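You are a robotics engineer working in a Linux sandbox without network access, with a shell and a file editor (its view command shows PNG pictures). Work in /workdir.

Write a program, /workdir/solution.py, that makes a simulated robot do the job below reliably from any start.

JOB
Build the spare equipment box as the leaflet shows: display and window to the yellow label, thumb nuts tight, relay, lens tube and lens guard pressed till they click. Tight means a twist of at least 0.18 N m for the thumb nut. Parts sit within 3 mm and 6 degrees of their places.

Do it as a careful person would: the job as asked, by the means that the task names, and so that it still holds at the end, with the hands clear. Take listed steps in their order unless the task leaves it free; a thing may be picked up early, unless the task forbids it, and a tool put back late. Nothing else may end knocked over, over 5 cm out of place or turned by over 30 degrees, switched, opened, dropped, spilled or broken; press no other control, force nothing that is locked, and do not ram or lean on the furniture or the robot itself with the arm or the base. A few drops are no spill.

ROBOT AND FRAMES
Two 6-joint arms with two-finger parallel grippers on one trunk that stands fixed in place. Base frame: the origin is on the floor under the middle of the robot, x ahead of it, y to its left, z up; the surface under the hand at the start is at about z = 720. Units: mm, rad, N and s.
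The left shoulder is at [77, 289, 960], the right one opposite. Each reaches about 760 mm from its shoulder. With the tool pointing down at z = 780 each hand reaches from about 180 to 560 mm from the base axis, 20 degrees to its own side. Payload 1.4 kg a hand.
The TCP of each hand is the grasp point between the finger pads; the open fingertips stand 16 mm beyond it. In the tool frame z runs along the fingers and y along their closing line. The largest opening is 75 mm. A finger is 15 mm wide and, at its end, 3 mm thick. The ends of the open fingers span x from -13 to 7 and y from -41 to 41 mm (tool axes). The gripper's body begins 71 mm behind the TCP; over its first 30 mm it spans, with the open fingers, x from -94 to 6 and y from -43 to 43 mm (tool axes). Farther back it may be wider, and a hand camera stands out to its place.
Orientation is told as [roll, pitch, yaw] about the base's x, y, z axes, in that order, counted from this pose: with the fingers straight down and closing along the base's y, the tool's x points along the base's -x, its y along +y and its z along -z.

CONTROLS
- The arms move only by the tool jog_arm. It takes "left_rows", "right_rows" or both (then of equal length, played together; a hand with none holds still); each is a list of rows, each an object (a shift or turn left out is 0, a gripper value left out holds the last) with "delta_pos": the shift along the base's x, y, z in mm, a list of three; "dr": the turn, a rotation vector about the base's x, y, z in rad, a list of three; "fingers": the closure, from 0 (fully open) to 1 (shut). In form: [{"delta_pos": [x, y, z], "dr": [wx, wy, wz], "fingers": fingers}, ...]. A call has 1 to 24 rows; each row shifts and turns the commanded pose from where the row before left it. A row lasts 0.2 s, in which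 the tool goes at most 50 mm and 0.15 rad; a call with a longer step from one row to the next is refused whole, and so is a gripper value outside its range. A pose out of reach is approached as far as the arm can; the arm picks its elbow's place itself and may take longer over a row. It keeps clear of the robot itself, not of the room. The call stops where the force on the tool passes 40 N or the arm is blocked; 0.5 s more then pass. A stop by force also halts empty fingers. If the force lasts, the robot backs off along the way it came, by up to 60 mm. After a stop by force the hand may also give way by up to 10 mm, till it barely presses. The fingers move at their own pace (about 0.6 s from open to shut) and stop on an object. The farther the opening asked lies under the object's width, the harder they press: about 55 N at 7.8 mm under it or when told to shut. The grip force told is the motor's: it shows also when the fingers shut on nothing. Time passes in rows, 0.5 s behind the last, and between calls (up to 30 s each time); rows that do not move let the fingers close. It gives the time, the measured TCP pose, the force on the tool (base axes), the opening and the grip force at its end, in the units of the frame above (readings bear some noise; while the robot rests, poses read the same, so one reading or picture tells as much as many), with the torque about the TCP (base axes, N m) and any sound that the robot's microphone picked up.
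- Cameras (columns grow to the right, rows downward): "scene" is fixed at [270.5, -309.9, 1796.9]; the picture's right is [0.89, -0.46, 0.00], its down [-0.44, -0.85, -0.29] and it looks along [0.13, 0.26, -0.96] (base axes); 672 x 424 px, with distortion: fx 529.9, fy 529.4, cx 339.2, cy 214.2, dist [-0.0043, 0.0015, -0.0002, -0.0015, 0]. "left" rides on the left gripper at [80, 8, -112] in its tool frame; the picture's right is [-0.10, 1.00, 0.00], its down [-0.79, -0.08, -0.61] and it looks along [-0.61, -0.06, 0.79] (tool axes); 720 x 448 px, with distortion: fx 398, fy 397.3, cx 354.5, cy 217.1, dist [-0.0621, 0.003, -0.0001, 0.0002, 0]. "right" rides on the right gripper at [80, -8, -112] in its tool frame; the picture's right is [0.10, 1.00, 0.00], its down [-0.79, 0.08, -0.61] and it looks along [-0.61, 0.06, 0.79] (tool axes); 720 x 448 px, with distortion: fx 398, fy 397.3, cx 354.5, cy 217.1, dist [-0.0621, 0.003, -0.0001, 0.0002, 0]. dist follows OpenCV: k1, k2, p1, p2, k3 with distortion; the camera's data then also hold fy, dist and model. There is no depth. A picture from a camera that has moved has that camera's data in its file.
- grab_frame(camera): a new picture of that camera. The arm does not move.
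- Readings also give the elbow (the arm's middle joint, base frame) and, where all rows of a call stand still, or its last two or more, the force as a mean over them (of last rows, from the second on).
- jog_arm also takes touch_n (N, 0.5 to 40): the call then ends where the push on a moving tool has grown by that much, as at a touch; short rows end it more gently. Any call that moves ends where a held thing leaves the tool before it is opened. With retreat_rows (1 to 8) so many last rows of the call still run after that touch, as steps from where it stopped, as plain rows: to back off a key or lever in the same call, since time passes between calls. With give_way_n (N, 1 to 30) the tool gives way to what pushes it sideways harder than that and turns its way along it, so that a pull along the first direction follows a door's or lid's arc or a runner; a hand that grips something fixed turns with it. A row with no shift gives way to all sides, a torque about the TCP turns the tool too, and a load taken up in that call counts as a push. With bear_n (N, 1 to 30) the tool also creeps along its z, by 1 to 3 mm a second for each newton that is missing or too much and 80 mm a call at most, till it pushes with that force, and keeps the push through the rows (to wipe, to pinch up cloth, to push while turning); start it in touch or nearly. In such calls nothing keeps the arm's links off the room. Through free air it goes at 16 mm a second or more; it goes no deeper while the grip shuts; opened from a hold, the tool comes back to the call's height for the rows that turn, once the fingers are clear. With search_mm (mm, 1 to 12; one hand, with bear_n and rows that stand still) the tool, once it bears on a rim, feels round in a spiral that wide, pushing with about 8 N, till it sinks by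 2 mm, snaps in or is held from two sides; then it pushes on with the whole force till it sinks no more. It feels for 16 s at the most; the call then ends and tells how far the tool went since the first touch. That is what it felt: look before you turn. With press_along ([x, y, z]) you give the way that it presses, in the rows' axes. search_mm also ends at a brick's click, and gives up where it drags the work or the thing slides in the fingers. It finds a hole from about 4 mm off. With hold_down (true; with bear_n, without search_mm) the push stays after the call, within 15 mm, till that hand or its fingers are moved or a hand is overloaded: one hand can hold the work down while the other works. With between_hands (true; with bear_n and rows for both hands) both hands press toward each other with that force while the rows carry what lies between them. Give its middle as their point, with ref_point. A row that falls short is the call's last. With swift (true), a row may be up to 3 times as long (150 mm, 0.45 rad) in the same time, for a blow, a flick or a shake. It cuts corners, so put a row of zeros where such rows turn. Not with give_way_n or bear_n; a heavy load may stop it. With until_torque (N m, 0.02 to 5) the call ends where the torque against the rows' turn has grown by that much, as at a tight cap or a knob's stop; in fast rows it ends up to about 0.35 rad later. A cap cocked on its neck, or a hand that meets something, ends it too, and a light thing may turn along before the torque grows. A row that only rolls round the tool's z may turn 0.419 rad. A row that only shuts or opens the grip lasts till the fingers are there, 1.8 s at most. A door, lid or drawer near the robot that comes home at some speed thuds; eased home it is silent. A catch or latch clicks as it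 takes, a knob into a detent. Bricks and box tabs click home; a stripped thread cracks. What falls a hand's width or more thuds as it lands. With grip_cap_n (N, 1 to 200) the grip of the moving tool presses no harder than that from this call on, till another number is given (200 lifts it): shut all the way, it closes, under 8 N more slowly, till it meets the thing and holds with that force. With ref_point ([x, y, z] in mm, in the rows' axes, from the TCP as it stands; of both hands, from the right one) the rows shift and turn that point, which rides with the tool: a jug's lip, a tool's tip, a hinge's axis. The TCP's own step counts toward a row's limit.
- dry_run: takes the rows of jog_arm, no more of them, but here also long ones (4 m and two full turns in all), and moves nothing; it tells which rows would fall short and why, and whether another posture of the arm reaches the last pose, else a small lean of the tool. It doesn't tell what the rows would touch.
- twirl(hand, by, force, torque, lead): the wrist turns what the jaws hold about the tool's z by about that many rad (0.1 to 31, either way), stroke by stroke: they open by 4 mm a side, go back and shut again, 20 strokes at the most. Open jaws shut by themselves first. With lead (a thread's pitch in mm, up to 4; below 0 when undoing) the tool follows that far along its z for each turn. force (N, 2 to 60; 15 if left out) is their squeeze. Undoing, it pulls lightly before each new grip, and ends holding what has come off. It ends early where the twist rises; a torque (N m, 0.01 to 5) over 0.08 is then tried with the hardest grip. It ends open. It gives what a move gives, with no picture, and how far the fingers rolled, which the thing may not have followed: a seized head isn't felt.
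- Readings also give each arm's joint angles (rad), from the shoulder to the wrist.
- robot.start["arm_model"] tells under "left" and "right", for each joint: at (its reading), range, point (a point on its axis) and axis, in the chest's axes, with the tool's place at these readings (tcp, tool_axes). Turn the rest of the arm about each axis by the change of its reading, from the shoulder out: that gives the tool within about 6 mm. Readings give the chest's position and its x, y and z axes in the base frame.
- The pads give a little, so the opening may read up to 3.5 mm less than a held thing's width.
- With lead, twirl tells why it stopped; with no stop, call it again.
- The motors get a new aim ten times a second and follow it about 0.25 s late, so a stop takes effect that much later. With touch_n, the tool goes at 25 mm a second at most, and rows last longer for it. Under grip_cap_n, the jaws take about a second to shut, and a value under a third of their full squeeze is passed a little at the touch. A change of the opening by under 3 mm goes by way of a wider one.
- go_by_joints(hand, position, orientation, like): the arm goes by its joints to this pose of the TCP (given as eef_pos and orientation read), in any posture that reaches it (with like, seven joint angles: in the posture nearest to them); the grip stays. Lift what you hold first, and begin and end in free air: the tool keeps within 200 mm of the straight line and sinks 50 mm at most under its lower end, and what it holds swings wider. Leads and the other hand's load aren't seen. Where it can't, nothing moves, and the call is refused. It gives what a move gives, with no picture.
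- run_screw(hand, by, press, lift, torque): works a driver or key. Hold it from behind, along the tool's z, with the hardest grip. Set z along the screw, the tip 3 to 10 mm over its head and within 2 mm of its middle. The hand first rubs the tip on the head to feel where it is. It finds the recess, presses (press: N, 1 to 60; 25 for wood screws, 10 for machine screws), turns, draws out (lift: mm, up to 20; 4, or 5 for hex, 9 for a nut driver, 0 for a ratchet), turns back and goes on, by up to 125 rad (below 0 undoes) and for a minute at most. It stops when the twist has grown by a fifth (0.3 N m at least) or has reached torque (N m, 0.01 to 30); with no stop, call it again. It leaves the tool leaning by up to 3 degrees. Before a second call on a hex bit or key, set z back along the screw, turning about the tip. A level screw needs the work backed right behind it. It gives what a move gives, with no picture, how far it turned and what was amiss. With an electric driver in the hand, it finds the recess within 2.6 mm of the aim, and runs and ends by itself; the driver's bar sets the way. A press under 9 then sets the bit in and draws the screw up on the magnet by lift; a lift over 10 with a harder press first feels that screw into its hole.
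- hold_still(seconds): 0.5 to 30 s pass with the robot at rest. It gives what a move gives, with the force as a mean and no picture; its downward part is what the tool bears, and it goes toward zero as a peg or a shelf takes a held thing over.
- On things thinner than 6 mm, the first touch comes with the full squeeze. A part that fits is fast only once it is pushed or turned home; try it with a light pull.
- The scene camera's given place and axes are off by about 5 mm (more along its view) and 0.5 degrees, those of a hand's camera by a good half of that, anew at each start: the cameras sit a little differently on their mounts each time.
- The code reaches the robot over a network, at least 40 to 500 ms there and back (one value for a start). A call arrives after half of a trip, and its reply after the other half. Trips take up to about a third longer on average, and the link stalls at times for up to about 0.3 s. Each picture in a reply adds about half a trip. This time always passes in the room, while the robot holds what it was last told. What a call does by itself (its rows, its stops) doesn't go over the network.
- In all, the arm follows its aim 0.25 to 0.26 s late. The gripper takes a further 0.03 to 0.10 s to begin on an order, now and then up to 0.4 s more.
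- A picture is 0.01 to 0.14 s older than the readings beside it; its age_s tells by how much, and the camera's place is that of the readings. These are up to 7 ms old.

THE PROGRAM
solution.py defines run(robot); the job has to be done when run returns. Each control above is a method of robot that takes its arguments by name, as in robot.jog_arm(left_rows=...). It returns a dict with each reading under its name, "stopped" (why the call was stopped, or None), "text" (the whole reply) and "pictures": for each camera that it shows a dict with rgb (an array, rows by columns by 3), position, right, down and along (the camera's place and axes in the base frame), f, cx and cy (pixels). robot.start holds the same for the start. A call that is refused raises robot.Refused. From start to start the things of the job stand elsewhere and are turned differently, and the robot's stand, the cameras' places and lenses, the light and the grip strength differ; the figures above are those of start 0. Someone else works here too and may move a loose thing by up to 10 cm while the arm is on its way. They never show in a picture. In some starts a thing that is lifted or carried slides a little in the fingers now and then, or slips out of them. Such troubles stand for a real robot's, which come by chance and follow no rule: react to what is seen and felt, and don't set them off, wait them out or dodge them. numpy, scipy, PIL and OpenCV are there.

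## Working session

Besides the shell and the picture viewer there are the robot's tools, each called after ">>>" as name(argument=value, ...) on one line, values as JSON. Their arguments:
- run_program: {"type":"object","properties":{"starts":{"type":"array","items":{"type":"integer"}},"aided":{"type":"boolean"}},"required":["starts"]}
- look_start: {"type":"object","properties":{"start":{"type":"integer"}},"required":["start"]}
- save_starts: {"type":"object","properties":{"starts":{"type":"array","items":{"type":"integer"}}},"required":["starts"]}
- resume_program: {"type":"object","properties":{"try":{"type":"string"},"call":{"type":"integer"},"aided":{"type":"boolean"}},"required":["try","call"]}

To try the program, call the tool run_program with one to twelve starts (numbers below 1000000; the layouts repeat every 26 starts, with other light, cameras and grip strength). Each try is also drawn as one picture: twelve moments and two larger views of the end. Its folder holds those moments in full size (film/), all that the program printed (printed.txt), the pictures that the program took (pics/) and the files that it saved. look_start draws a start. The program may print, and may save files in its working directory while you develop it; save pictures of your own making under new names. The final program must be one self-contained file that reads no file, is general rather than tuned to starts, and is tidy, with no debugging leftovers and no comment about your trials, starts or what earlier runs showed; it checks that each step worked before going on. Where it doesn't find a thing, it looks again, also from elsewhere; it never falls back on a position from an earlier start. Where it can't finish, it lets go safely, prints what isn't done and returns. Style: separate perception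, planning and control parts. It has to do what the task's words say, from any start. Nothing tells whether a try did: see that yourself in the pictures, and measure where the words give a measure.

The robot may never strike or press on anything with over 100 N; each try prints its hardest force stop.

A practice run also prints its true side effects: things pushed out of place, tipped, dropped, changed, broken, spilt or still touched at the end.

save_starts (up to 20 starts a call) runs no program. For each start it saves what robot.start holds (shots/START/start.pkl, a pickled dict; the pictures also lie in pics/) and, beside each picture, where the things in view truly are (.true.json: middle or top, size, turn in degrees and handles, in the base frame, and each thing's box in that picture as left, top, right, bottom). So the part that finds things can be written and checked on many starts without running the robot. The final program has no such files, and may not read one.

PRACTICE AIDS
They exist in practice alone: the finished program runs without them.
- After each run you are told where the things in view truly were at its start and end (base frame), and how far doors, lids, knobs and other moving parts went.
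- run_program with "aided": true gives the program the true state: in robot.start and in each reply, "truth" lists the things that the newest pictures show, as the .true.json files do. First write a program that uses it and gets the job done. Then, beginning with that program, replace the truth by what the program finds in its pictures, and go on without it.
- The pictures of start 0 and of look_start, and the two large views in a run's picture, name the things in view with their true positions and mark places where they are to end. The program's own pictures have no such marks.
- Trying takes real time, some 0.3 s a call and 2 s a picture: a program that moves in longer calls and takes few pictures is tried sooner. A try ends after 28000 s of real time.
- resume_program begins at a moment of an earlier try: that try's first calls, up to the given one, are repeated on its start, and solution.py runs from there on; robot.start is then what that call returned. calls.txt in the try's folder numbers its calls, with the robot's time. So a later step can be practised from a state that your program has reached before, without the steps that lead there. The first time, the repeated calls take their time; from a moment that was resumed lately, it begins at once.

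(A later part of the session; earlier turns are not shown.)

```bash
cd /workdir; cat src/l_grips.py src/n_leaflet.py
```

```text
# ======================================================================================
# Planning: grips
# ======================================================================================

@dataclass(frozen=True)
class Hold:
    """Where a part can be pinched. The fingers stay above `floor` and go `ahead` of the point `at`.

    `across` is their closing line, if only one fits."""
    width: float
    floor: float
    across: float = None
    at: tuple = (0.0, 0.0)
    cost: float = 0.0
    ahead: float = 0.0


ALONG_X, ALONG_Y = 0.0, np.pi / 2
HOLDS = {
    "damper": [Hold(20, 3.5)],
    "sleeve": [Hold(14, 22), Hold(14, 31, cost=0.5)],
    "nut": [Hold(25, 4.5)],
    "cell": [Hold(14, 14)],
    "drier": [Hold(18, 14)],
    "relay": [Hold(18, 14, ALONG_Y), Hold(24, 14, ALONG_X, ahead=3.5)],
    "tube": [Hold(16, 7)],
    "guard": [Hold(26, 3.5)],
    "gauge": [Hold(39.5, 18, ALONG_Y)],
    "plate": [Hold(46.7, 6.5, ALONG_Y, GAUGE_SEAT), Hold(23.4, 6.5, at=DRIER_SEAT, cost=3),
              Hold(19.6, 6.5, at=CELL_SEAT, cost=3), Hold(3.5, 6.5, ALONG_X, (-36.8, -26.0), 5), Hold(3.5, 6.5, ALONG_X, (36.8, -26.0), 5)],
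    "hood": [Hold(15, 53, ALONG_Y, (0.0, HOOD_HANDLE_Y)), Hold(44, 53, ALONG_X, (0.0, HOOD_HANDLE_Y), cost=0.5)],
    "bracket": [Hold(5, 27, at=stud) for stud in STUDS],
}
SPARE_HOLDS = {"gauge": [Hold(69.3, 18, ALONG_X, cost=2), Hold(9.5, 37, cost=5)]}
ORIENTED = ("plate", "gauge", "hood")
TILTS = np.radians([0, 10, 20, 28, 35, 41, 46, *range(50, 69, 2)])
BUILD_TILTS = TILTS[:1]
# Tilts a quarter turn apart at which both the camera and the gripper's body clear the table.
TIPPED = {np.radians(a): np.radians(b) for a, b in ((52, -38), (-38, 52))}
LOWEST_PINCH = 11.5
NUT_REST, NUT_PITCH, NUT_OPENING = 6.0, 1.0, 35.0
HEADINGS = np.radians(np.arange(-105, 106, 15))
# For a part that can't be taken otherwise: how deep the fingers go at the least, their tilts and their headings.
ALL_ROUND = [*TILTS, *-TILTS[1:5]], np.radians(np.arange(-112, 113, 8))
FAR_OUT = np.radians(np.arange(50, 70)), np.radians(np.arange(-24, 25, 3))
LAST_RESORTS = [(9.0, *ALL_ROUND), (9.0, *FAR_OUT), (7.0, *FAR_OUT), (5.5, *FAR_OUT)]
PICK_GAPS, RELEASE_GAPS = (10.0, 6.5, 4.0), (5.0, 3.0)


@dataclass
class Grip:
    """A hand's way to hold a part at one pose.

    `up` is the direction in the part's frame that points up at rest, `clear` how far the hand must rise to be over the part."""
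    side: str
    hold: Hold
    tilt: float
    heading: float
    tool: Pose
    opening: float
    up: np.ndarray
    clear: float
    blockers: set
    cost: float
    key: tuple


def holds_at(kind, pose):
    """The frame in which a part at this pose has its holds, and the holds. The frame leans as the part does."""
    if not toppled(pose):
        return pose, HOLDS[kind]
    level = levelled(kind, pose)
    on_head = level.lean > 2
    x, y, _ = level.R[:, 0 if on_head else 2]
    frame = upright(*footing(kind, level), np.arctan2(y, x))
    length, width, height = np.ptp(frame.inv()(level(SHAPES[kind].corners)), axis=0)
    floor = max(height / 2, LOWEST_PINCH) - 9.5
    holds = [Hold(width, floor)] if on_head and HOLDS[kind][0].across is None else [
        Hold(width, floor, ALONG_Y), Hold(length, floor, ALONG_X, cost=0 if on_head else 4)]
    return pose @ level.inv() @ frame, [hold for hold in holds if hold.width < FULL_OPENING - 4]


def grip_tool(hold, frame, heading, tilt):
    lean = tipping(UP, frame.R[:, 2]) if frame.lean > 1e-3 else np.eye(3)
    axes = lean @ tool_axes(heading, tilt)
    height = hold.floor + 7 * np.cos(tilt) + 6.5 * abs(np.sin(tilt))
    return Pose(frame((*hold.at, height)) + lean @ rot_z(heading)[:, 0] * hold.ahead - axes @ PINCH, axes)


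def make_grip(belief, room, thing, pose, side, hold, heading, tilt, tool, gaps, rise):
    """This grip with its best opening, or None if the arm can't take it and rise from it.

    Two grips with the same key hold a part in the same way."""
    joints = [joints_for(belief, side, tool.raised(z)) for z in (0, rise)]
    if any(q is None for q in joints):
        return None
    bend = min(q[2] for q in joints) - STRAIGHT_ELBOW
    cost = hold.cost + 3 * abs(tilt) + 0.3 * joints[0][5] ** 2 + abs(joints[0][4]) + 6 * max(0.55 - bend, 0)
    key = side, hold, tilt, round(np.degrees(heading - pose.yaw)) % 360 if thing.kind in ORIENTED else 0
    clear = pose(thing.shape.corners)[:, 2].max() - tool(one_finger())[:, 2].min() + 4
    if hand_touches(side, tool, hold.width + 3, thing.shape, pose):
        return None
    best, when_shut = None, room.blockers(tool(finger_points(hold.width)), FINGER_MARGIN)
    for number, gap in enumerate(gaps):
        opening = min(hold.width + 2 * gap, FULL_OPENING)
        blockers = room.hand_blockers(side, tool, opening) | when_shut
        if FIXED not in blockers and not hand_touches(side, tool, opening, thing.shape, pose):
            hindrance = 10 * len(blockers) + np.sqrt(room.clutter.grazed(tool(finger_points(opening))))
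            grip = Grip(side, hold, tilt, heading, tool, opening, resting_up(thing.kind, pose), clear, blockers, cost + number + hindrance, key)
            best = grip if best is None or grip.cost < best.cost else best
            if not hindrance:
                break
    return best


def headings_for(side, hold, frame, turns=HEADINGS):
    if hold.across is None:
        return polar_of(side, frame((*hold.at, 0)))[0] + turns
    return frame.yaw + hold.across + np.array([-1, 1]) * np.pi / 2


def grips_with(belief, room, thing, pose, holds, tilts, gaps, rise, turns=HEADINGS, most=3):
    """The grips with these holds, the best first: for each heading, the first tilts that the arm can take."""
    frame, grips = holds_at(thing.kind, pose)[0], []
    for side, hold in itertools.product(SIDES, holds):
        for heading in headings_for(side, hold, frame, turns):
            made = (make_grip(belief, room, thing, pose, side, hold, heading, tilt, grip_tool(hold, frame, heading, tilt), gaps, rise)
                    for tilt in tilts)
            grips += itertools.islice(filter(None, made), most)
    return sorted(grips, key=lambda grip: grip.cost)


def grips_at(belief, room, thing, pose, tilts=TILTS, gaps=PICK_GAPS, rise=50.0):
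    """The plain grips that can take the part at this pose or leave it there, the best first."""
    return grips_with(belief, room, thing, pose, holds_at(thing.kind, pose)[1], tilts, gaps, rise)


def can_be_freed(grip):
    return all(other.where == "table" and other.kind != "bracket" for other in grip.blockers)


def picks_for(belief, room, thing):
    """The grips that can take a part where it is, the best first.

    One that is hemmed in, or at the end of the arm's reach, is tried in more ways and with the very fingertips."""
    pose = belief.pose(thing)
    frame, holds = holds_at(thing.kind, pose)
    holds = holds + ([] if toppled(pose) else SPARE_HOLDS.get(thing.kind, []))
    top = frame.inv()(pose(thing.shape.hulls[0]))[:, 2].max()
    grips = grips_at(belief, room, thing, pose)
    for depth, tilts, turns in LAST_RESORTS:
        if any(map(can_be_freed, grips)):
            break
        tips = [replace(hold, floor=max(hold.floor, top - depth), ahead=-2.0) for hold in holds]
        grips = grips_with(belief, room, thing, pose, holds if thing.kind in ORIENTED else tips, tilts, PICK_GAPS, 30.0, turns, None)
    return grips


def tipping_grips(belief, room, thing, pose):
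    """The grips with which a toppled part can be tipped a quarter turn towards upright, the best first."""
    frame, holds = holds_at(thing.kind, pose)
    grips = []
    for side, hold, tilt in itertools.product(SIDES, holds, TIPPED):
        for heading in headings_for(side, hold, frame):
            tool = grip_tool(hold, frame, heading, tilt)
            quarter = tool_axes(heading, TIPPED[tilt]) @ tool.R.T
            after = head_up(thing.kind, resting(thing.kind, quarter @ pose.R, np.zeros(3)))
            if after.lean < levelled(thing.kind, pose).lean - 0.7:
                tool = tool.shifted(max(LOWEST_PINCH - after(thing.shape.middle)[2], 0) * quarter[2])
                grips.append(make_grip(belief, room, thing, pose, side, hold, heading, tilt, tool, PICK_GAPS, 40.0))
    return sorted(filter(None, grips), key=lambda grip: grip.cost)


def followed(grip, planned, pose):
    """The tool's pose for a grip that was planned with the part at another pose."""
    if grip.hold.across is None:
        return grip.tool.shifted(pose((*grip.hold.at, 0)) - planned((*grip.hold.at, 0)))
    return pose @ planned.inv() @ grip.tool


def nut_tool(side, pose, angle):
    """The tool's pose on a nut, rolled by an angle from the arm's bearing."""
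    return grip_tool(HOLDS["nut"][0], pose.raised(0.5), polar_of(side, pose.p)[0] + angle, 0.0)


def roll_angle(side, tool, pose):
    """The angle by which a tool on a nut is rolled from the arm's bearing."""
    return wrap(np.arctan2(-tool.R[1, 0], -tool.R[0, 0]) - polar_of(side, pose.p)[0])


def can_roll(belief, side, pose, angle):
    joints = joints_for(belief, side, nut_tool(side, pose.raised(NUT_REST), angle))
    return joints is not None and joints[2] > STRAIGHT_ELBOW + 0.2


def roll_range(belief, side, pose):
    """The least and the greatest angle to which the hand can roll round a nut at this pose."""
    def limit(angles):
        return max(itertools.takewhile(lambda angle: can_roll(belief, side, pose, angle), angles), key=abs, default=angles[0])

    return limit(np.linspace(-0.4, -1.6, 13)), limit(np.linspace(0.4, 1.6, 13))


def best_by_key(grips):
    return {grip.key: grip for grip in reversed(grips) if not grip.blockers}


# ======================================================================================
# Planning: carrying a part
# ======================================================================================

SPOT_GRID = Grid((230, -680), (710, 640), 12).points.reshape(-1, 2)
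EASY_REACH, UPRIGHT_REACH = (260.0, 450.0), 462.0


@dataclass
class Move:
    """One hand takes a part with one grip and leaves it at a pose with the matching one."""
    thing: Thing
    pick: Grip
    place: Grip
    pose: Pose


def free_spots(room, thing, giver, takers, reserved, near, crowd=(), most=14):
    """Places on the table for a part, within the giver's reach and as near to a taker as may be.

    The way there from `near` had best not cross the clutter, and the spot be free of the small parts in `crowd`."""
    radius, way = thing.shape.radius, SPOT_GRID - near[:2]
    spare = room.clearance(reserved)[floor_cells(SPOT_GRID)] - radius
    berth = room.clutter.berth[floor_cells(near[:2] + np.linspace(0, 1, 15)[:, None, None] * way)]
    reach = {side: np.linalg.norm(SPOT_GRID - ARM_BASE[side][:2], axis=1) for side in SIDES}
    awkward = {side: np.abs(r - np.clip(r, *EASY_REACH)) for side, r in reach.items()}
    cost = (np.minimum.reduce([awkward[side] for side in takers]) / 10 + awkward[giver] / 40
            + np.maximum(min(45, 900 / radius + 15) - spare, 0) / 5 + np.linalg.norm(way, axis=1) / 200
            + np.maximum(np.minimum(berth[0], radius + 15) - berth.min(0), 0) / 6
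            + sum(1.5 * (np.linalg.norm(SPOT_GRID - place[:2], axis=1) < radius + 12) for place in crowd))
    spots = []
    for n in np.argsort(cost):
        if spare[n] > 10 and all(norm(SPOT_GRID[n] - spot) > 35 for spot in spots):
            spots.append(SPOT_GRID[n])
            if len(spots) == most:
                break
    return spots


def table_places(belief, room, thing, pose, pick, spot, tilt):
    """The ways in which a part held with this grip can be put down at a spot with this tilt, the best first."""
    for turn in sorted(HEADINGS, key=abs):
        heading = polar_of(pick.side, spot)[0] + turn
        there = resting(thing.kind, tool_axes(heading, tilt) @ pick.tool.R.T @ pose.R, np.array([*spot, TABLE_Z]))
        place = make_grip(belief, room, thing, there, pick.side, pick.hold, heading, tilt, there @ pose.inv() @ pick.tool, RELEASE_GAPS[:1], 50.0)
        if place and not place.blockers:
            yield Move(thing, pick, place, there)


def table_move(belief, room, thing, picks, suits=None, takers=SIDES, reserved=(), tipped=False):
    """A move with one of these grips to a free spot, and to a pose that suits what comes next; or None.

    For a large part, small ones may have to be cleared from that spot. A part that does not rest on the table may hide another."""
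    pose, among = belief.pose(thing), room.tidied() if is_large(thing.kind) else room
    if thing.z > TABLE_Z + 3 or thing.lie is not None:
        reserved = [*reserved, pose(thing.shape.corners)]
    crowd = [place.p for other, place in room.poses.items() if other not in among.poses]
    for pick in sorted(best_by_key(picks).values(), key=lambda grip: grip.cost + 4 * (grip.side not in takers))[:5]:
        for spot in free_spots(among, thing, pick.side, takers, reserved, pose.p, crowd):
            for move in table_places(belief, among, thing, pose, pick, spot, TIPPED[pick.tilt] if tipped else pick.tilt):
                if suits is None or suits(among, head_up(thing.kind, move.pose)):
                    return move
                if pick.hold.across is None and thing.kind not in ORIENTED and not toppled(move.pose):
                    break
    return None


def in_the_way(room, move):
    """The parts that keep a part from being put down as planned."""
    floor = move.pose(move.thing.shape.skin) * (1, 1, 0) + (TABLE_Z + 6) * UP
    return (room.blockers(floor, BODY_MARGIN) | room.hand_blockers(move.place.side, move.place.tool, move.place.opening)) - {FIXED}


def return_move(belief, room, thing, grip, load):
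    """The move that puts a held part on a free spot the way it was taken up, or None."""
    pose = grip.tool @ load
    pose = Pose(pose.p, tipping(pose.R @ grip.up, UP) @ pose.R)
    grip = replace(grip, tool=pose @ load.inv())
    spots = free_spots(room, thing, grip.side, [grip.side], (), pose.p)
    return next((move for spot in spots for move in table_places(belief, room, thing, pose, grip, spot, grip.tilt)), None)


def landing(belief, room, move, load):
    """The tool's pose that puts a held part down as planned; or leaning, if it has swung so far that the hand can't make up for it."""
    kind, place = move.thing.kind, move.place
    for share in (1, 0.5, 0):
        tool = resting(kind, between(place.tool @ load, move.pose, share).R, footing(kind, move.pose)) @ load.inv()
        if joints_for(belief, place.side, tool) is not None and FIXED not in room.hand_blockers(place.side, tool, place.opening):
            break
    return tool


def righting_move(belief, room, thing):
    """The next move towards standing a part up that leans or has toppled, or None; and the grips that were thought of."""
    def can_go_on(among, pose):
        return not toppled(pose) or best_by_key(tipping_grips(belief, among, thing, pose))

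    move = table_move(belief, room, thing, tipping_grips(belief, room, thing, belief.pose(thing)), can_go_on, tipped=True)
    picks = picks_for(belief, room, thing)
    return move or table_move(belief, room, thing, picks, can_go_on) or table_move(belief, room, thing, picks), picks


def seating_move(belief, room, thing, pose, places):
    """The next move towards one of these grips on a seat at this pose, or None; and the grips that were thought of."""
    def can_go_on(among, there):
        return (min(polar_of(side, there.p)[1] for side in takers) < UPRIGHT_REACH + 60
                and set(places) & set(best_by_key(grips_at(belief, among, thing, there, BUILD_TILTS))))

    picks, takers = picks_for(belief, room, thing), {grip.side for grip in places.values()}
    moves = [Move(thing, pick, places[key], pose) for key, pick in best_by_key(picks).items() if key in places]
    if moves:
        return min(moves, key=lambda move: move.pick.cost + move.place.cost), picks
    return places and table_move(belief, room, thing, picks, can_go_on, takers), picks


# ======================================================================================
# Planning: the leaflet
# ======================================================================================

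@dataclass(frozen=True)
class Seat:
    """A part's place on another one, how far above it the two first meet, and how it is made fast."""
    kind: str
    base: str
    at: tuple
    entry: float
    finish: str = "rest"


LEAFLET = [
    [Seat("damper", "bracket", (x, y, 20.0), 82.0) for x, y in STUDS],
    [Seat("plate", "bracket", (0.0, 0.0, 35.0), 67.0)],
    [Seat("gauge", "plate", (*GAUGE_SEAT, 4.4), 9.0)],
    [Seat("relay", "plate", (*RELAY_SEAT, 4.4), 9.0, "click")],
    [Seat("cell", "plate", (*CELL_SEAT, 4.4), 10.0)],
    [Seat("drier", "plate", (*DRIER_SEAT, 4.4), 10.0)],
    [Seat("tube", "gauge", (0.0, 0.0, 35.4), 6.5, "click")],
    [Seat("sleeve", "bracket", (x, y, 39.5), 62.5) for x, y in STUDS],
    [Seat("hood", "bracket", (0.0, 0.0, HOOD_SEAT_Z), 16.5)],
    [Seat("nut", "bracket", (x, y, 88.5), 13.5, "screw") for x, y in STUDS],
    [Seat("guard", "tube", (0.0, 0.0, 16.4), 7.5, "click")],
]


def seat_pose(belief, seat):
    return belief.pose(belief.of_kind(seat.base)[0]) @ Pose(seat.at)


def nearest_fit(kind, pose, yaw):
    """Of all turns in which the part sits right at this pose, the one nearest to yaw."""
    turn = 0.0 if kind in ORIENTED else yaw - pose.yaw
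    return pose @ Pose(R=rot_z(turn - wrap(turn, np.pi) if kind == "relay" else turn))


def seats_for(belief, thing):
    """The poses at which a loose part would lie had it fallen into a seat of its kind."""
    seats = [seat for step in LEAFLET for seat in step if seat.kind == thing.kind and belief.of_kind(seat.base)[0] in belief.assembly()]
    return [seat_pose(belief, seat).raised(rise) for seat in seats if occupant(belief, seat) in (None, thing)
            for rise in ((0,) if seat.finish == "rest" else (0, 5))]


def occupant(belief, seat):
    """The part that stands in this seat, past its rim and turned the right way, or None."""
    goal = seat_pose(belief, seat)
    for thing in belief.of_kind(seat.kind):
        pose = belief.pose(thing)
        if (thing in belief.standing() and thing.lie is None and norm((pose.p - goal.p)[:2]) < 3.5 and -4 < pose.p[2] - goal.p[2] < seat.entry
                and abs(wrap(pose.yaw - nearest_fit(seat.kind, goal, pose.yaw).yaw)) < 0.1):
            return thing
    return None


def seat_grips(belief, room, thing, seat, pose, rise):
    """By their keys, the grips with which a part can be held at this pose on its seat and made fast there."""
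    grips = grips_at(belief, room, thing, pose, BUILD_TILTS, RELEASE_GAPS, rise)
    sides = [side for side in SIDES if seat.finish != "screw" or can_roll(belief, side, pose, 0.0)]
    return best_by_key([grip for grip in grips if grip.side in sides])


def next_move(belief, room_without, seat, pose):
    """The next move towards filling a seat at this pose, or None; the part it is about, and its grips."""
    options = []
    for thing in sorted((t for t in belief.of_kind(seat.kind) if t.where == "table"), key=lambda t: norm(belief.pose(t).p - pose.p)):
        room = room_without(thing)
        if thing.lie is None:
            move, picks = seating_move(belief, room, thing, pose, seat_grips(belief, room, thing, seat, pose, seat.entry + 25))
        else:
            move, picks = righting_move(belief, room, thing)
        options.append((move, thing, picks))
        if move and move.pose is pose:
            return options[-1]
    return max(options, key=lambda option: (bool(option[0]), bool(option[2])))
```

```bash
cd /workdir; ls runs/033_start111/ | head; awk -F'[][ ]' '$2>=440 && $2<=620' runs/033_start111/log.txt | cut -c1-260 | head -150
```

```text
calls.txt
ck
film
film.png
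log.txt
looks.pkl
ov
pics
printed.txt
solution.py
[440 904s]     look relay#7:0.78/57 cell#8:0.79/16[-0.2 -0.4] nut#18:0.58/79[  13.8 -112.9] | low:  tool [ 439.2 -417.2  748.7]
[441 905s]     ~ jog_a r 2 [-1.2  0.7 18.4]  at [434.6, -421.3, 768.4] F [2.2, -1.2, -2.0] M [-0.01, -0.02, 0.02] op 17.0  
[441 905s]  park left
[442 911s]    ~ jog_a r 24 [-65.2 411.7 115.6]  at [370.0, -9.9, 884.6] F [-0.5, -0.1, -0.4] M [0.05, -0.02, 0.07] op 17.0  
[443 913s]    ~ jog_a r 5 [-13.4  16.7 -59.8]  at [357.0, 8.1, 825.9] F [1.7, 0.2, 1.3] M [0.04, 0.06, 0.01] op 17.0  
[444 913s]    look plate#5:0.66/272[-0.5  0.2] damper#2:0.60/7[-1.7  0.5] gauge#6:0.69/130[-0.4 -0.4] bracket#0:0.53/171[-1.  -0.3] | low:  tool [361.4  -2.3 819.8]
[444 913s]  enter right Seat(relay (-31.0, 29.3, 4.4))
[445 916s]     ~ jog_a r 9 [ -0.7   0.5 -19.6]  at [355.7, 7.9, 806.4] F [0.1, 0.2, 1.4] M [0.02, 0.01, -0.02] op 17.0  
[446 916s]     look plate#5:0.67/300[-0.5  0.1] damper#2:0.68/8[-1.7  0.5] gauge#6:0.65/125[-0.3 -0.4] bracket#0:0.61/142[-1.  -0.4] | low:  tool [359.   -2.  800.3]
[447 921s]     ~ jog_a r 12 [  0.7  -0.8 -11.5]  at [355.5, 7.2, 798.1] F [-0.9, -3.1, 7.2] M [-0.03, -0.09, -0.03] op 17.0  
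[448 921s]     look plate#5:0.63/295[-0.4  0.1] damper#2:0.61/9[-0.6  0.4] gauge#6:0.70/128[-0.4  0.5] bracket#0:0.48/126[-0.9 -0.4] | low:  tool [359.5  -2.7 792.5]
[448 921s]   sink right Seat(relay (-31.0, 29.3, 4.4))
[449 923s]      ~ jog_a r 4 [-0.   0.2 -5.5]  at [355.2, 7.4, 793.6] F [0.1, 0.3, 8.8] M [-0.11, 0.03, -0.02] op 17.0  heard: snap
[450 923s]      look plate#5:0.66/297[-0.4  0.1] damper#2:0.67/9[-0.8  0.5] gauge#6:0.65/127[-0.4  0.5] bracket#0:0.44/116[-0.9 -0.3] | low:  tool [359.6  -2.9 788.1]
[450 923s]    -> True
[450 923s]  push_home right Seat(relay (-31.0, 29.3, 4.4))
[451 926s]     ~ jog_a r 2 [0. 0. 0.]  at [354.6, 6.5, 789.6] F [-1.4, -2.3, 1.2] M [-0.04, 0.05, 0.01] op 27.8  
[452 927s]    ~ jog_a r 3 [-1.6 -1.4 30.3]  at [354.2, 5.8, 817.8] F [2.6, 3.3, -1.6] M [0.03, -0.03, 0.06] op 27.8  
[453 927s]    look relay#7:0.84/82 plate#5:0.64/391[-0.5  0.1] damper#2:0.61/8[-0.8  0.4] gauge#6:0.73/116[-0.5  0.4] | low:  tool [358.7  -5.1 811. ]
[453 927s] CHECKPOINT relay real 1875s cpu 168s pics 164
[454 929s]   ~ jog_a r 1 [-0.  -0.6  7.3]  at [354.1, 4.7, 825.3] F [-1.3, -0.9, -1.9] M [-0.01, -0.04, 0.0] op 27.8  
[454 929s] fit Seat(cell (3.0, 29.3, 4.4))
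[454 929s]  bring Seat(cell (3.0, 29.3, 4.4))
[454 929s]   -> M(cell#8 G(right w14 t0 h-9 o34 c0.0 at[ 410. -356.  750.] ) -> P([378.  -30.9 759.4] y-58) h40)
[454 929s]  pick cell#8 G(right w14 t0 h-9 o34 c0.0 at[ 410. -356.  750.] )
[454 929s]   park left
[455 934s]     ~ jog_a r 16 [  56.  -363.   -20.8]  at [411.1, -358.4, 806.8] F [0.0, -0.1, 1.8] M [0.04, 0.04, 0.01] op 34.0  
[456 934s]     look cell#8:0.78/76[-0.2 -0.4] nut#17:0.54/71[-0.3 -0.3] nut#18:0.79/65[  13.8 -112.9] nut#19:0.76/62[-0.3  0.7] | low:  tool [ 411.6 -356.6  805.5]
[457 936s]     ~ jog_a r 3 [ -1.   -0.1 -32. ]  at [409.3, -357.4, 774.5] F [-0.1, 0.0, 1.3] M [0.0, 0.06, 0.0] op 34.0  
[458 936s]     look cell#8:0.71/87[-0.1 -0.4] nut#17:0.57/76[-0.4 -0.3] nut#18:0.78/58[  13.8 -112.9] nut#19:0.76/66[-0.3  0.7] | low:  tool [ 409.7 -356.3  772.9]
[459 938s]     ~ jog_a r 3 [  0.4  -0.  -22.9]  at [410.0, -357.7, 751.4] F [0.2, -0.2, 0.9] M [-0.02, 0.04, -0.06] op 34.0  
[460 938s]     look cell#8:0.70/96[-0.1 -0.4] nut#17:0.47/78[-0.4 -0.3] nut#18:0.69/55[  13.8 -112.9] nut#19:0.75/68[-0.3  0.7] | low:  tool [ 410.3 -355.4  749.7]
[461 940s]     ~ jog_a r 2 [0. 0. 0.]  at [409.5, -357.7, 750.8] F [-0.7, 0.4, 1.1] M [0.0, 0.02, 0.01] op 12.5  
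[462 940s]     look cell#8:0.73/39[ 0.4 -0.8] nut#17:0.53/78[-0.4 -0.3] nut#18:0.68/20[  13.8 -112.9] nut#19:0.75/68[-0.3  0.7] | low:  tool [ 410.3 -355.5  749.6]
[463 942s]     ~ jog_a r 2 [-0.5  0.2 19.5]  at [408.8, -357.2, 768.4] F [0.3, 0.3, -1.8] M [0.0, -0.05, -0.03] op 12.5  
[463 942s]  park left
[464 947s]    ~ jog_a r 24 [-31.2 335.2  56.2]  at [378.6, -22.0, 826.9] F [-0.2, -0.7, 0.6] M [-0.08, 0.03, -0.02] op 12.5  
[465 947s]    look relay#7:0.51/78 plate#5:0.75/323[-0.5  0. ] gauge#6:0.70/91[-0.5  0.4] bracket#0:0.63/184[-1.  -0.4] | low:  tool [378.5 -31.2 822.9]
[465 947s]    held P([378.2 -30.7 793.4] y-53) true [379.0, -31.0] [793.0, 827.0] yaw 151.0 tilt 0 [([352.0, -44.0], -59.0)]
[465 947s]  enter right Seat(cell (3.0, 29.3, 4.4))
[466 951s]     ~ jog_a r 9 [ -0.5   0.2 -20.3]  at [377.6, -21.6, 807.1] F [0.6, 0.1, 0.5] M [-0.01, -0.01, -0.03] op 12.5  
[467 951s]     look relay#7:0.51/81 plate#5:0.72/323[-0.5  0. ] gauge#6:0.75/106[-0.6  0.4] bracket#0:0.62/187[-1.  -0.4] | low:  tool [377.4 -30.6 802.5]
[467 951s]     held P([375.6 -32.1 771.6] y-53 LEAN7) true [378.0, -30.0] [773.0, 806.0] yaw 151.0 tilt 0 [([352.0, -44.0], -59.0)]
[468 955s]     ~ jog_a r 12 [ 0.  -1.3 -9.2]  at [377.9, -23.3, 802.9] F [1.1, 2.1, 13.2] M [-0.06, 0.02, 0.0] op 12.5  
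[469 955s]     look plate#5:0.75/337[-0.6  0. ] relay#7:0.57/82 gauge#6:0.67/120[-0.6  0.4] bracket#0:0.65/183[-1.  -0.5] | low:  tool [377.4 -32.2 798.7]
[469 955s]     held P([377.7 -31.  767.8] y-53) true [379.0, -31.0] [768.0, 804.0] yaw 151.0 tilt 6 [([352.0, -44.0], -59.0)]
[470 958s]     ~ jog_a r 9 [ 0.  -0.4  9.9]  at [378.3, -23.0, 808.0] F [-0.5, 1.1, 1.2] M [-0.06, 0.01, -0.01] op 12.5  
[471 958s]     look plate#5:0.75/346[-0.6  0. ] relay#7:0.59/82 gauge#6:0.64/115[-0.6  0.4] bracket#0:0.65/183[-1.  -0.5] | low:  tool [377.4 -32.2 803. ]
[471 958s]     held P([375.8 -32.1 772.2] y-53 LEAN5) true [379.0, -31.0] [772.0, 808.0] yaw 151.0 tilt 7 [([352.0, -44.0], -59.0)]
[472 962s]     ~ jog_a r 12 [ 0.3 -0.5 -9.9]  at [377.7, -24.1, 803.3] F [-3.6, -1.1, 12.5] M [-0.03, -0.1, -0.03] op 12.5  
[473 962s]     look plate#5:0.70/347[-0.6  0. ] relay#7:0.64/82 gauge#6:0.66/128[-0.7  0.4] bracket#0:0.63/180[-1.  -0.5] | low:  tool [377.3 -33.2 798.7]
[473 962s]     held P([377.7 -31.5 768. ] y-53) true [379.0, -31.0] [768.0, 804.0] yaw 150.0 tilt 11 [([352.0, -44.0], -59.0)]
[474 966s]     ~ jog_a r 9 [-0.7  0.3  9.9]  at [377.9, -23.9, 807.2] F [0.0, 1.0, 3.0] M [-0.08, 0.0, 0.01] op 12.5  
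[475 966s]     look plate#5:0.77/348[-0.6  0. ] relay#7:0.63/82 gauge#6:0.65/125[-0.7  0.4] bracket#0:0.65/181[-1.  -0.5] | low:  tool [376.9 -33.4 801.5]
[475 966s]     held P([377.2 -32.  770.8] y-53) true [379.0, -31.0] [771.0, 807.0] yaw 151.0 tilt 11 [([352.0, -44.0], -59.0)]
[476 970s]     ~ jog_a r 12 [ 0.3  0.6 -9.7]  at [377.9, -23.2, 803.4] F [-0.1, 0.8, 12.5] M [-0.02, 0.03, 0.0] op 12.5  
[477 970s]     look plate#5:0.70/351[-0.6  0. ] relay#7:0.67/85 gauge#6:0.65/125[-0.7  0.4] bracket#0:0.63/178[-1.  -0.5] | low:  tool [377.5 -32.  798.7]
[477 970s]     held P([377.6 -30.3 768.1] y-53) true [380.0, -30.0] [768.0, 804.0] yaw 151.0 tilt 11 [([352.0, -44.0], -59.0)]
[478 973s]     ~ jog_a r 9 [ 0.6  0.3 10.1]  at [378.4, -22.2, 808.1] F [-0.1, 0.0, 0.7] M [-0.03, -0.01, -0.02] op 12.5  
[479 973s]     look relay#7:0.64/82 plate#5:0.76/344[-0.6  0. ] gauge#6:0.67/118[-0.7  0.4] bracket#0:0.65/179[-1.  -0.5] | low:  tool [377.7 -31.6 802.1]
[479 973s]     held P([378.  -30.  771.5] y-53) true [380.0, -29.0] [771.0, 807.0] yaw 151.0 tilt 11 [([352.0, -44.0], -59.0)]
[480 977s]     ~ jog_a r 12 [  0.5   0.3 -10.1]  at [379.2, -22.3, 803.6] F [0.2, 1.9, 13.3] M [-0.07, 0.01, -0.01] op 12.5  
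[481 977s]     look relay#7:0.68/85 plate#5:0.73/349[-0.6  0. ] gauge#6:0.71/119[-0.7  0.4] bracket#0:0.63/173[-1.  -0.5] | low:  tool [378.7 -31.2 798.9]
[481 977s]     held P([379.1 -29.4 768.3] y-53) true [381.0, -29.0] [768.0, 805.0] yaw 151.0 tilt 12 [([352.0, -44.0], -59.0)]
[482 981s]     ~ jog_a r 9 [-2.3 -1.9  9.6]  at [377.1, -23.9, 807.6] F [0.0, 0.2, 0.7] M [-0.02, -0.01, -0.03] op 12.5  
[483 981s]     look plate#5:0.77/347[-0.6  0. ] relay#7:0.66/82 gauge#6:0.63/124[-0.7  0.4] bracket#0:0.65/181[-1.  -0.5] | low:  tool [376.4 -33.4 802. ]
[483 981s]     held P([376.2 -31.9 771.4] y-53) true [379.0, -31.0] [771.0, 807.0] yaw 151.0 tilt 11 [([352.0, -44.0], -59.0)]
[484 985s]     ~ jog_a r 12 [ 0.4  0.7 -9.8]  at [376.7, -23.9, 803.3] F [1.3, 1.5, 13.7] M [-0.04, 0.11, -0.02] op 12.5  
[485 985s]     look plate#5:0.75/319[-0.6  0. ] relay#7:0.65/85 gauge#6:0.65/131[-0.7 -0.6] bracket#0:0.60/188[-1.  -0.5] | low:  tool [376.3 -32.9 798.3]
[485 985s]     held P([376.2 -31.3 767.8] y-53) true [378.0, -31.0] [768.0, 804.0] yaw 150.0 tilt 12 [([352.0, -44.0], -59.0)]
[486 988s]     ~ jog_a r 9 [ 1.9 -1.1 10.1]  at [379.2, -24.1, 808.1] F [-1.4, -0.1, 1.5] M [-0.01, 0.02, 0.01] op 12.5  
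[487 988s]     look plate#5:0.76/344[-0.6  0. ] relay#7:0.67/82 gauge#6:0.65/120[-0.7 -0.6] bracket#0:0.66/176[-1.  -0.5] | low:  tool [378.6 -33.6 802.3]
[487 988s]     held P([378.9 -32.2 771.8] y-53) true [381.0, -31.0] [771.0, 808.0] yaw 150.0 tilt 12 [([352.0, -44.0], -59.0)]
[488 992s]     ~ jog_a r 12 [  0.1   0.7 -10.2]  at [379.3, -24.0, 803.5] F [0.7, 1.8, 14.5] M [-0.12, 0.02, -0.04] op 12.5  
[489 992s]     look plate#5:0.74/335[-0.6  0. ] relay#7:0.66/85 gauge#6:0.69/123[-0.7 -0.6] bracket#0:0.63/174[-1.  -0.5] | low:  tool [378.6 -32.8 798.8]
[489 992s]     held P([378.8 -31.3 768.4] y-54) true [381.0, -31.0] [768.0, 805.0] yaw 150.0 tilt 12 [([352.0, -44.0], -59.0)]
[490 996s]     ~ jog_a r 9 [-1.6  1.2  9.8]  at [377.9, -22.5, 807.3] F [-1.1, 0.6, 0.6] M [-0.02, 0.02, -0.02] op 12.5  
[491 996s]     look plate#5:0.74/342[-0.6  0. ] relay#7:0.64/82 gauge#6:0.66/120[-0.7 -0.6] bracket#0:0.65/180[-1.  -0.5] | low:  tool [377.3 -32.2 801.6]
[491 996s]     held P([377.4 -30.7 771.2] y-53) true [380.0, -30.0] [771.0, 807.0] yaw 151.0 tilt 12 [([352.0, -44.0], -59.0)]
[492 1000s]     ~ jog_a r 12 [ 0.2  0.8 -9.9]  at [377.7, -22.0, 803.6] F [1.6, 0.3, 14.5] M [0.04, 0.09, 0.02] op 12.5  
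[493 1000s]     look relay#7:0.62/85 plate#5:0.73/337[-0.7  0.1] gauge#6:0.70/122[-0.7 -0.6] bracket#0:0.64/177[-1.  -0.5] | low:  tool [377.5 -31.2 798.8]
[493 1000s]     held P([377.6 -29.6 768.4] y-53) true [380.0, -29.0] [768.0, 805.0] yaw 150.0 tilt 12 [([352.0, -44.0], -59.0)]
[494 1003s]     ~ jog_a r 9 [-0.7 -2.5  9.9]  at [377.8, -24.4, 808.4] F [0.2, 0.8, 2.1] M [-0.04, 0.0, -0.03] op 12.5  
[495 1003s]     look plate#5:0.75/347[-0.7  0.1] relay#7:0.67/82 gauge#6:0.65/123[-0.7 -0.6] bracket#0:0.65/181[-1.  -0.5] | low:  tool [376.8 -33.8 802.8]
[495 1003s]     held P([374.9 -33.6 770. ] y-53 LEAN6) true [379.0, -32.0] [772.0, 808.0] yaw 151.0 tilt 11 [([352.0, -44.0], -59.0)]
[496 1008s]     ~ jog_a r 12 [-0.2 -0.6 -7.3]  at [377.0, -24.7, 804.3] F [-2.9, -0.9, 9.6] M [-0.06, -0.01, -0.03] op 12.5  
[497 1008s]     look plate#5:0.72/263[-0.7  0.1] relay#7:0.66/85 gauge#6:0.64/142[-0.7 -0.6] bracket#0:0.54/189[-1.  -0.5] | low:  tool [376.2 -33.5 798.2]
[497 1008s]     held P([377.4 -30.8 765.6] y-53) true [380.0, -31.0] [768.0, 805.0] yaw 150.0 tilt 18 [([352.0, -44.0], -59.0)]
[497 1008s]   sink right Seat(cell (3.0, 29.3, 4.4))
[498 1010s]      ~ jog_a r 4 [-0.1  0.2 -6.6]  at [376.1, -24.5, 802.5] F [-2.8, -2.9, 23.4] M [-0.03, 0.05, -0.04] op 12.5  
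[499 1010s]      look plate#5:0.69/266[-0.3  0.4] relay#7:0.66/85 gauge#6:0.71/145[-0.4 -0.2] bracket#0:0.52/193[-0.7 -0.1] | low:  tool [376.2 -32.8 797.6]
[499 1010s]      held P([376.4 -31.  767.6] y-53) true [379.0, -30.0] [767.0, 805.0] yaw 150.0 tilt 18 [([352.0, -44.0], -59.0)]
[500 1012s]      ~ jog_a r 2 [-1.2  0.2 14.3]  at [375.3, -25.0, 806.5] F [-0.1, 0.0, -0.6] M [0.05, 0.01, 0.0] op 12.5  
[500 1012s]    -> False
[501 1015s]     ~ jog_a r 9 [3.1 1.3 0.2]  at [379.4, -23.4, 808.5] F [-0.4, -0.5, 0.5] M [0.01, 0.01, -0.02] op 12.5  
[502 1015s]     look plate#5:0.70/296[-0.5  0.3] relay#7:0.66/85 gauge#6:0.62/131[-0.5 -0.3] bracket#0:0.56/184[-0.8 -0.2] | low:  tool [378.6 -32.8 801.4]
[502 1015s]     held P([378.9 -31.  771.5] y-54) true [382.0, -30.0] [770.0, 808.0] yaw 150.0 tilt 18 [([352.0, -44.0], -59.0)]
[503 1019s]     ~ jog_a r 12 [ 0.2  0.8 -9.8]  at [379.3, -22.9, 804.7] F [-4.2, -3.0, 15.3] M [-0.07, -0.05, 0.0] op 12.5  
[504 1019s]     look plate#5:0.67/289[-0.5  0.3] relay#7:0.62/87 gauge#6:0.70/134[-0.5 -0.3] bracket#0:0.53/178[-0.8 -0.3] | low:  tool [379.1 -31.6 798.5]
[504 1019s]     held P([380.1 -29.3 765.9] y-54) true [382.0, -29.0] [768.0, 806.0] yaw 150.0 tilt 18 [([352.0, -44.0], -59.0)]
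[504 1019s]   sink right Seat(cell (3.0, 29.3, 4.4))
[505 1022s]      ~ jog_a r 4 [-0.1  0.2 -4.3]  at [379.2, -22.6, 803.5] F [-5.8, -4.1, 23.1] M [-0.13, 0.02, -0.02] op 12.5  
[506 1022s]      look relay#7:0.68/87 plate#5:0.67/288[-0.2  0.5] gauge#6:0.71/134[-0.3 -0.1] bracket#0:0.54/178[-0.6 -0.1] | low:  tool [379.3 -31.2 798.3]
[506 1022s]      held P([380.3 -29.  765.7] y-54) true [382.0, -29.0] [768.0, 806.0] yaw 150.0 tilt 19 [([352.0, -44.0], -59.0)]
[507 1024s]      ~ jog_a r 2 [-0.4 -0.1 17.1]  at [378.7, -23.2, 809.0] F [-0.2, -1.0, -1.8] M [0.04, -0.02, 0.0] op 12.5  
[507 1024s]    -> False
[508 1026s]     ~ jog_a r 9 [-3.4 -0.9  0.4]  at [375.9, -23.0, 811.8] F [-0.3, 0.3, 1.4] M [-0.01, -0.01, -0.03] op 12.5  
[509 1026s]     look plate#5:0.66/284[-0.4  0.4] relay#7:0.64/82 gauge#6:0.64/133[-0.4 -0.2] bracket#0:0.55/192[-0.7 -0.2] | low:  tool [375.  -32.2 804.6]
[509 1026s]     held P([374.4 -31.5 771. ] y-53 LEAN6) true [379.0, -29.0] [774.0, 811.0] yaw 150.0 tilt 19 [([352.0, -44.0], -59.0)]
[510 1031s]     ~ jog_a r 12 [-0.3 -0.7 -8. ]  at [376.0, -24.5, 805.7] F [-1.8, -0.6, 7.2] M [0.0, 0.08, 0.02] op 12.5  
[511 1031s]     look plate#5:0.66/204[-0.4  0.4] relay#7:0.64/81 gauge#6:0.68/160[-0.5 -0.2] bracket#0:0.53/191[-0.8 -0.2] | low:  tool [375.7 -33.1 797.6]
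[511 1031s]     held P([377.8 -30.  764.2] y-54) true [380.0, -30.0] [767.0, 806.0] yaw 149.0 tilt 25 [([352.0, -44.0], -59.0)]
[511 1031s]   sink right Seat(cell (3.0, 29.3, 4.4))
[512 1033s]      ~ jog_a r 4 [-0.   0.2 -6.3]  at [375.6, -24.2, 803.8] F [-3.8, -2.7, 21.5] M [-0.1, 0.14, 0.01] op 12.5  
[513 1033s]      look plate#5:0.61/200[-0.2  0.5] relay#7:0.69/81 gauge#6:0.70/160[-0.3 -0.1] bracket#0:0.53/188[-0.6 -0.1] | low:  tool [376.1 -32.8 797.1]
[513 1033s]      held P([378.3 -29.6 763.8] y-54) true [380.0, -29.0] [767.0, 805.0] yaw 149.0 tilt 26 [([352.0, -44.0], -59.0)]
[514 1035s]      ~ jog_a r 2 [ 0.3 -0.6 16.6]  at [375.8, -24.8, 811.7] F [-0.4, 0.2, -1.3] M [0.04, -0.04, -0.02] op 12.5  
[514 1035s]    -> False
[514 1035s]   TROUBLE the cell did not go in
[515 1037s]   ~ jog_a r 2 [ 0.1 -0.4 15.3]  at [375.5, -25.4, 827.5] F [0.1, 0.8, -1.4] M [0.04, -0.04, 0.03] op 12.5  
[515 1037s] set_aside right
[515 1037s]  TROUBLE there is no free spot for the cell
[515 1037s] set_aside right
[515 1037s]  TROUBLE there is no free spot for the cell
[515 1037s] set_aside right
[515 1037s]  TROUBLE there is no free spot for the cell
[515 1037s] set_aside right
[515 1037s]  TROUBLE there is no free spot for the cell
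[515 1037s] set_aside right
[515 1037s]  TROUBLE there is no free spot for the cell
[515 1037s] set_aside right
[515 1037s]  TROUBLE there is no free spot for the cell
[515 1037s] set_aside right
[515 1037s]  TROUBLE there is no free spot for the cell
[515 1037s] set_aside right
[515 1037s]  TROUBLE there is no free spot for the cell
[515 1037s] set_aside right
[515 1037s]  TROUBLE there is no free spot for the cell
```

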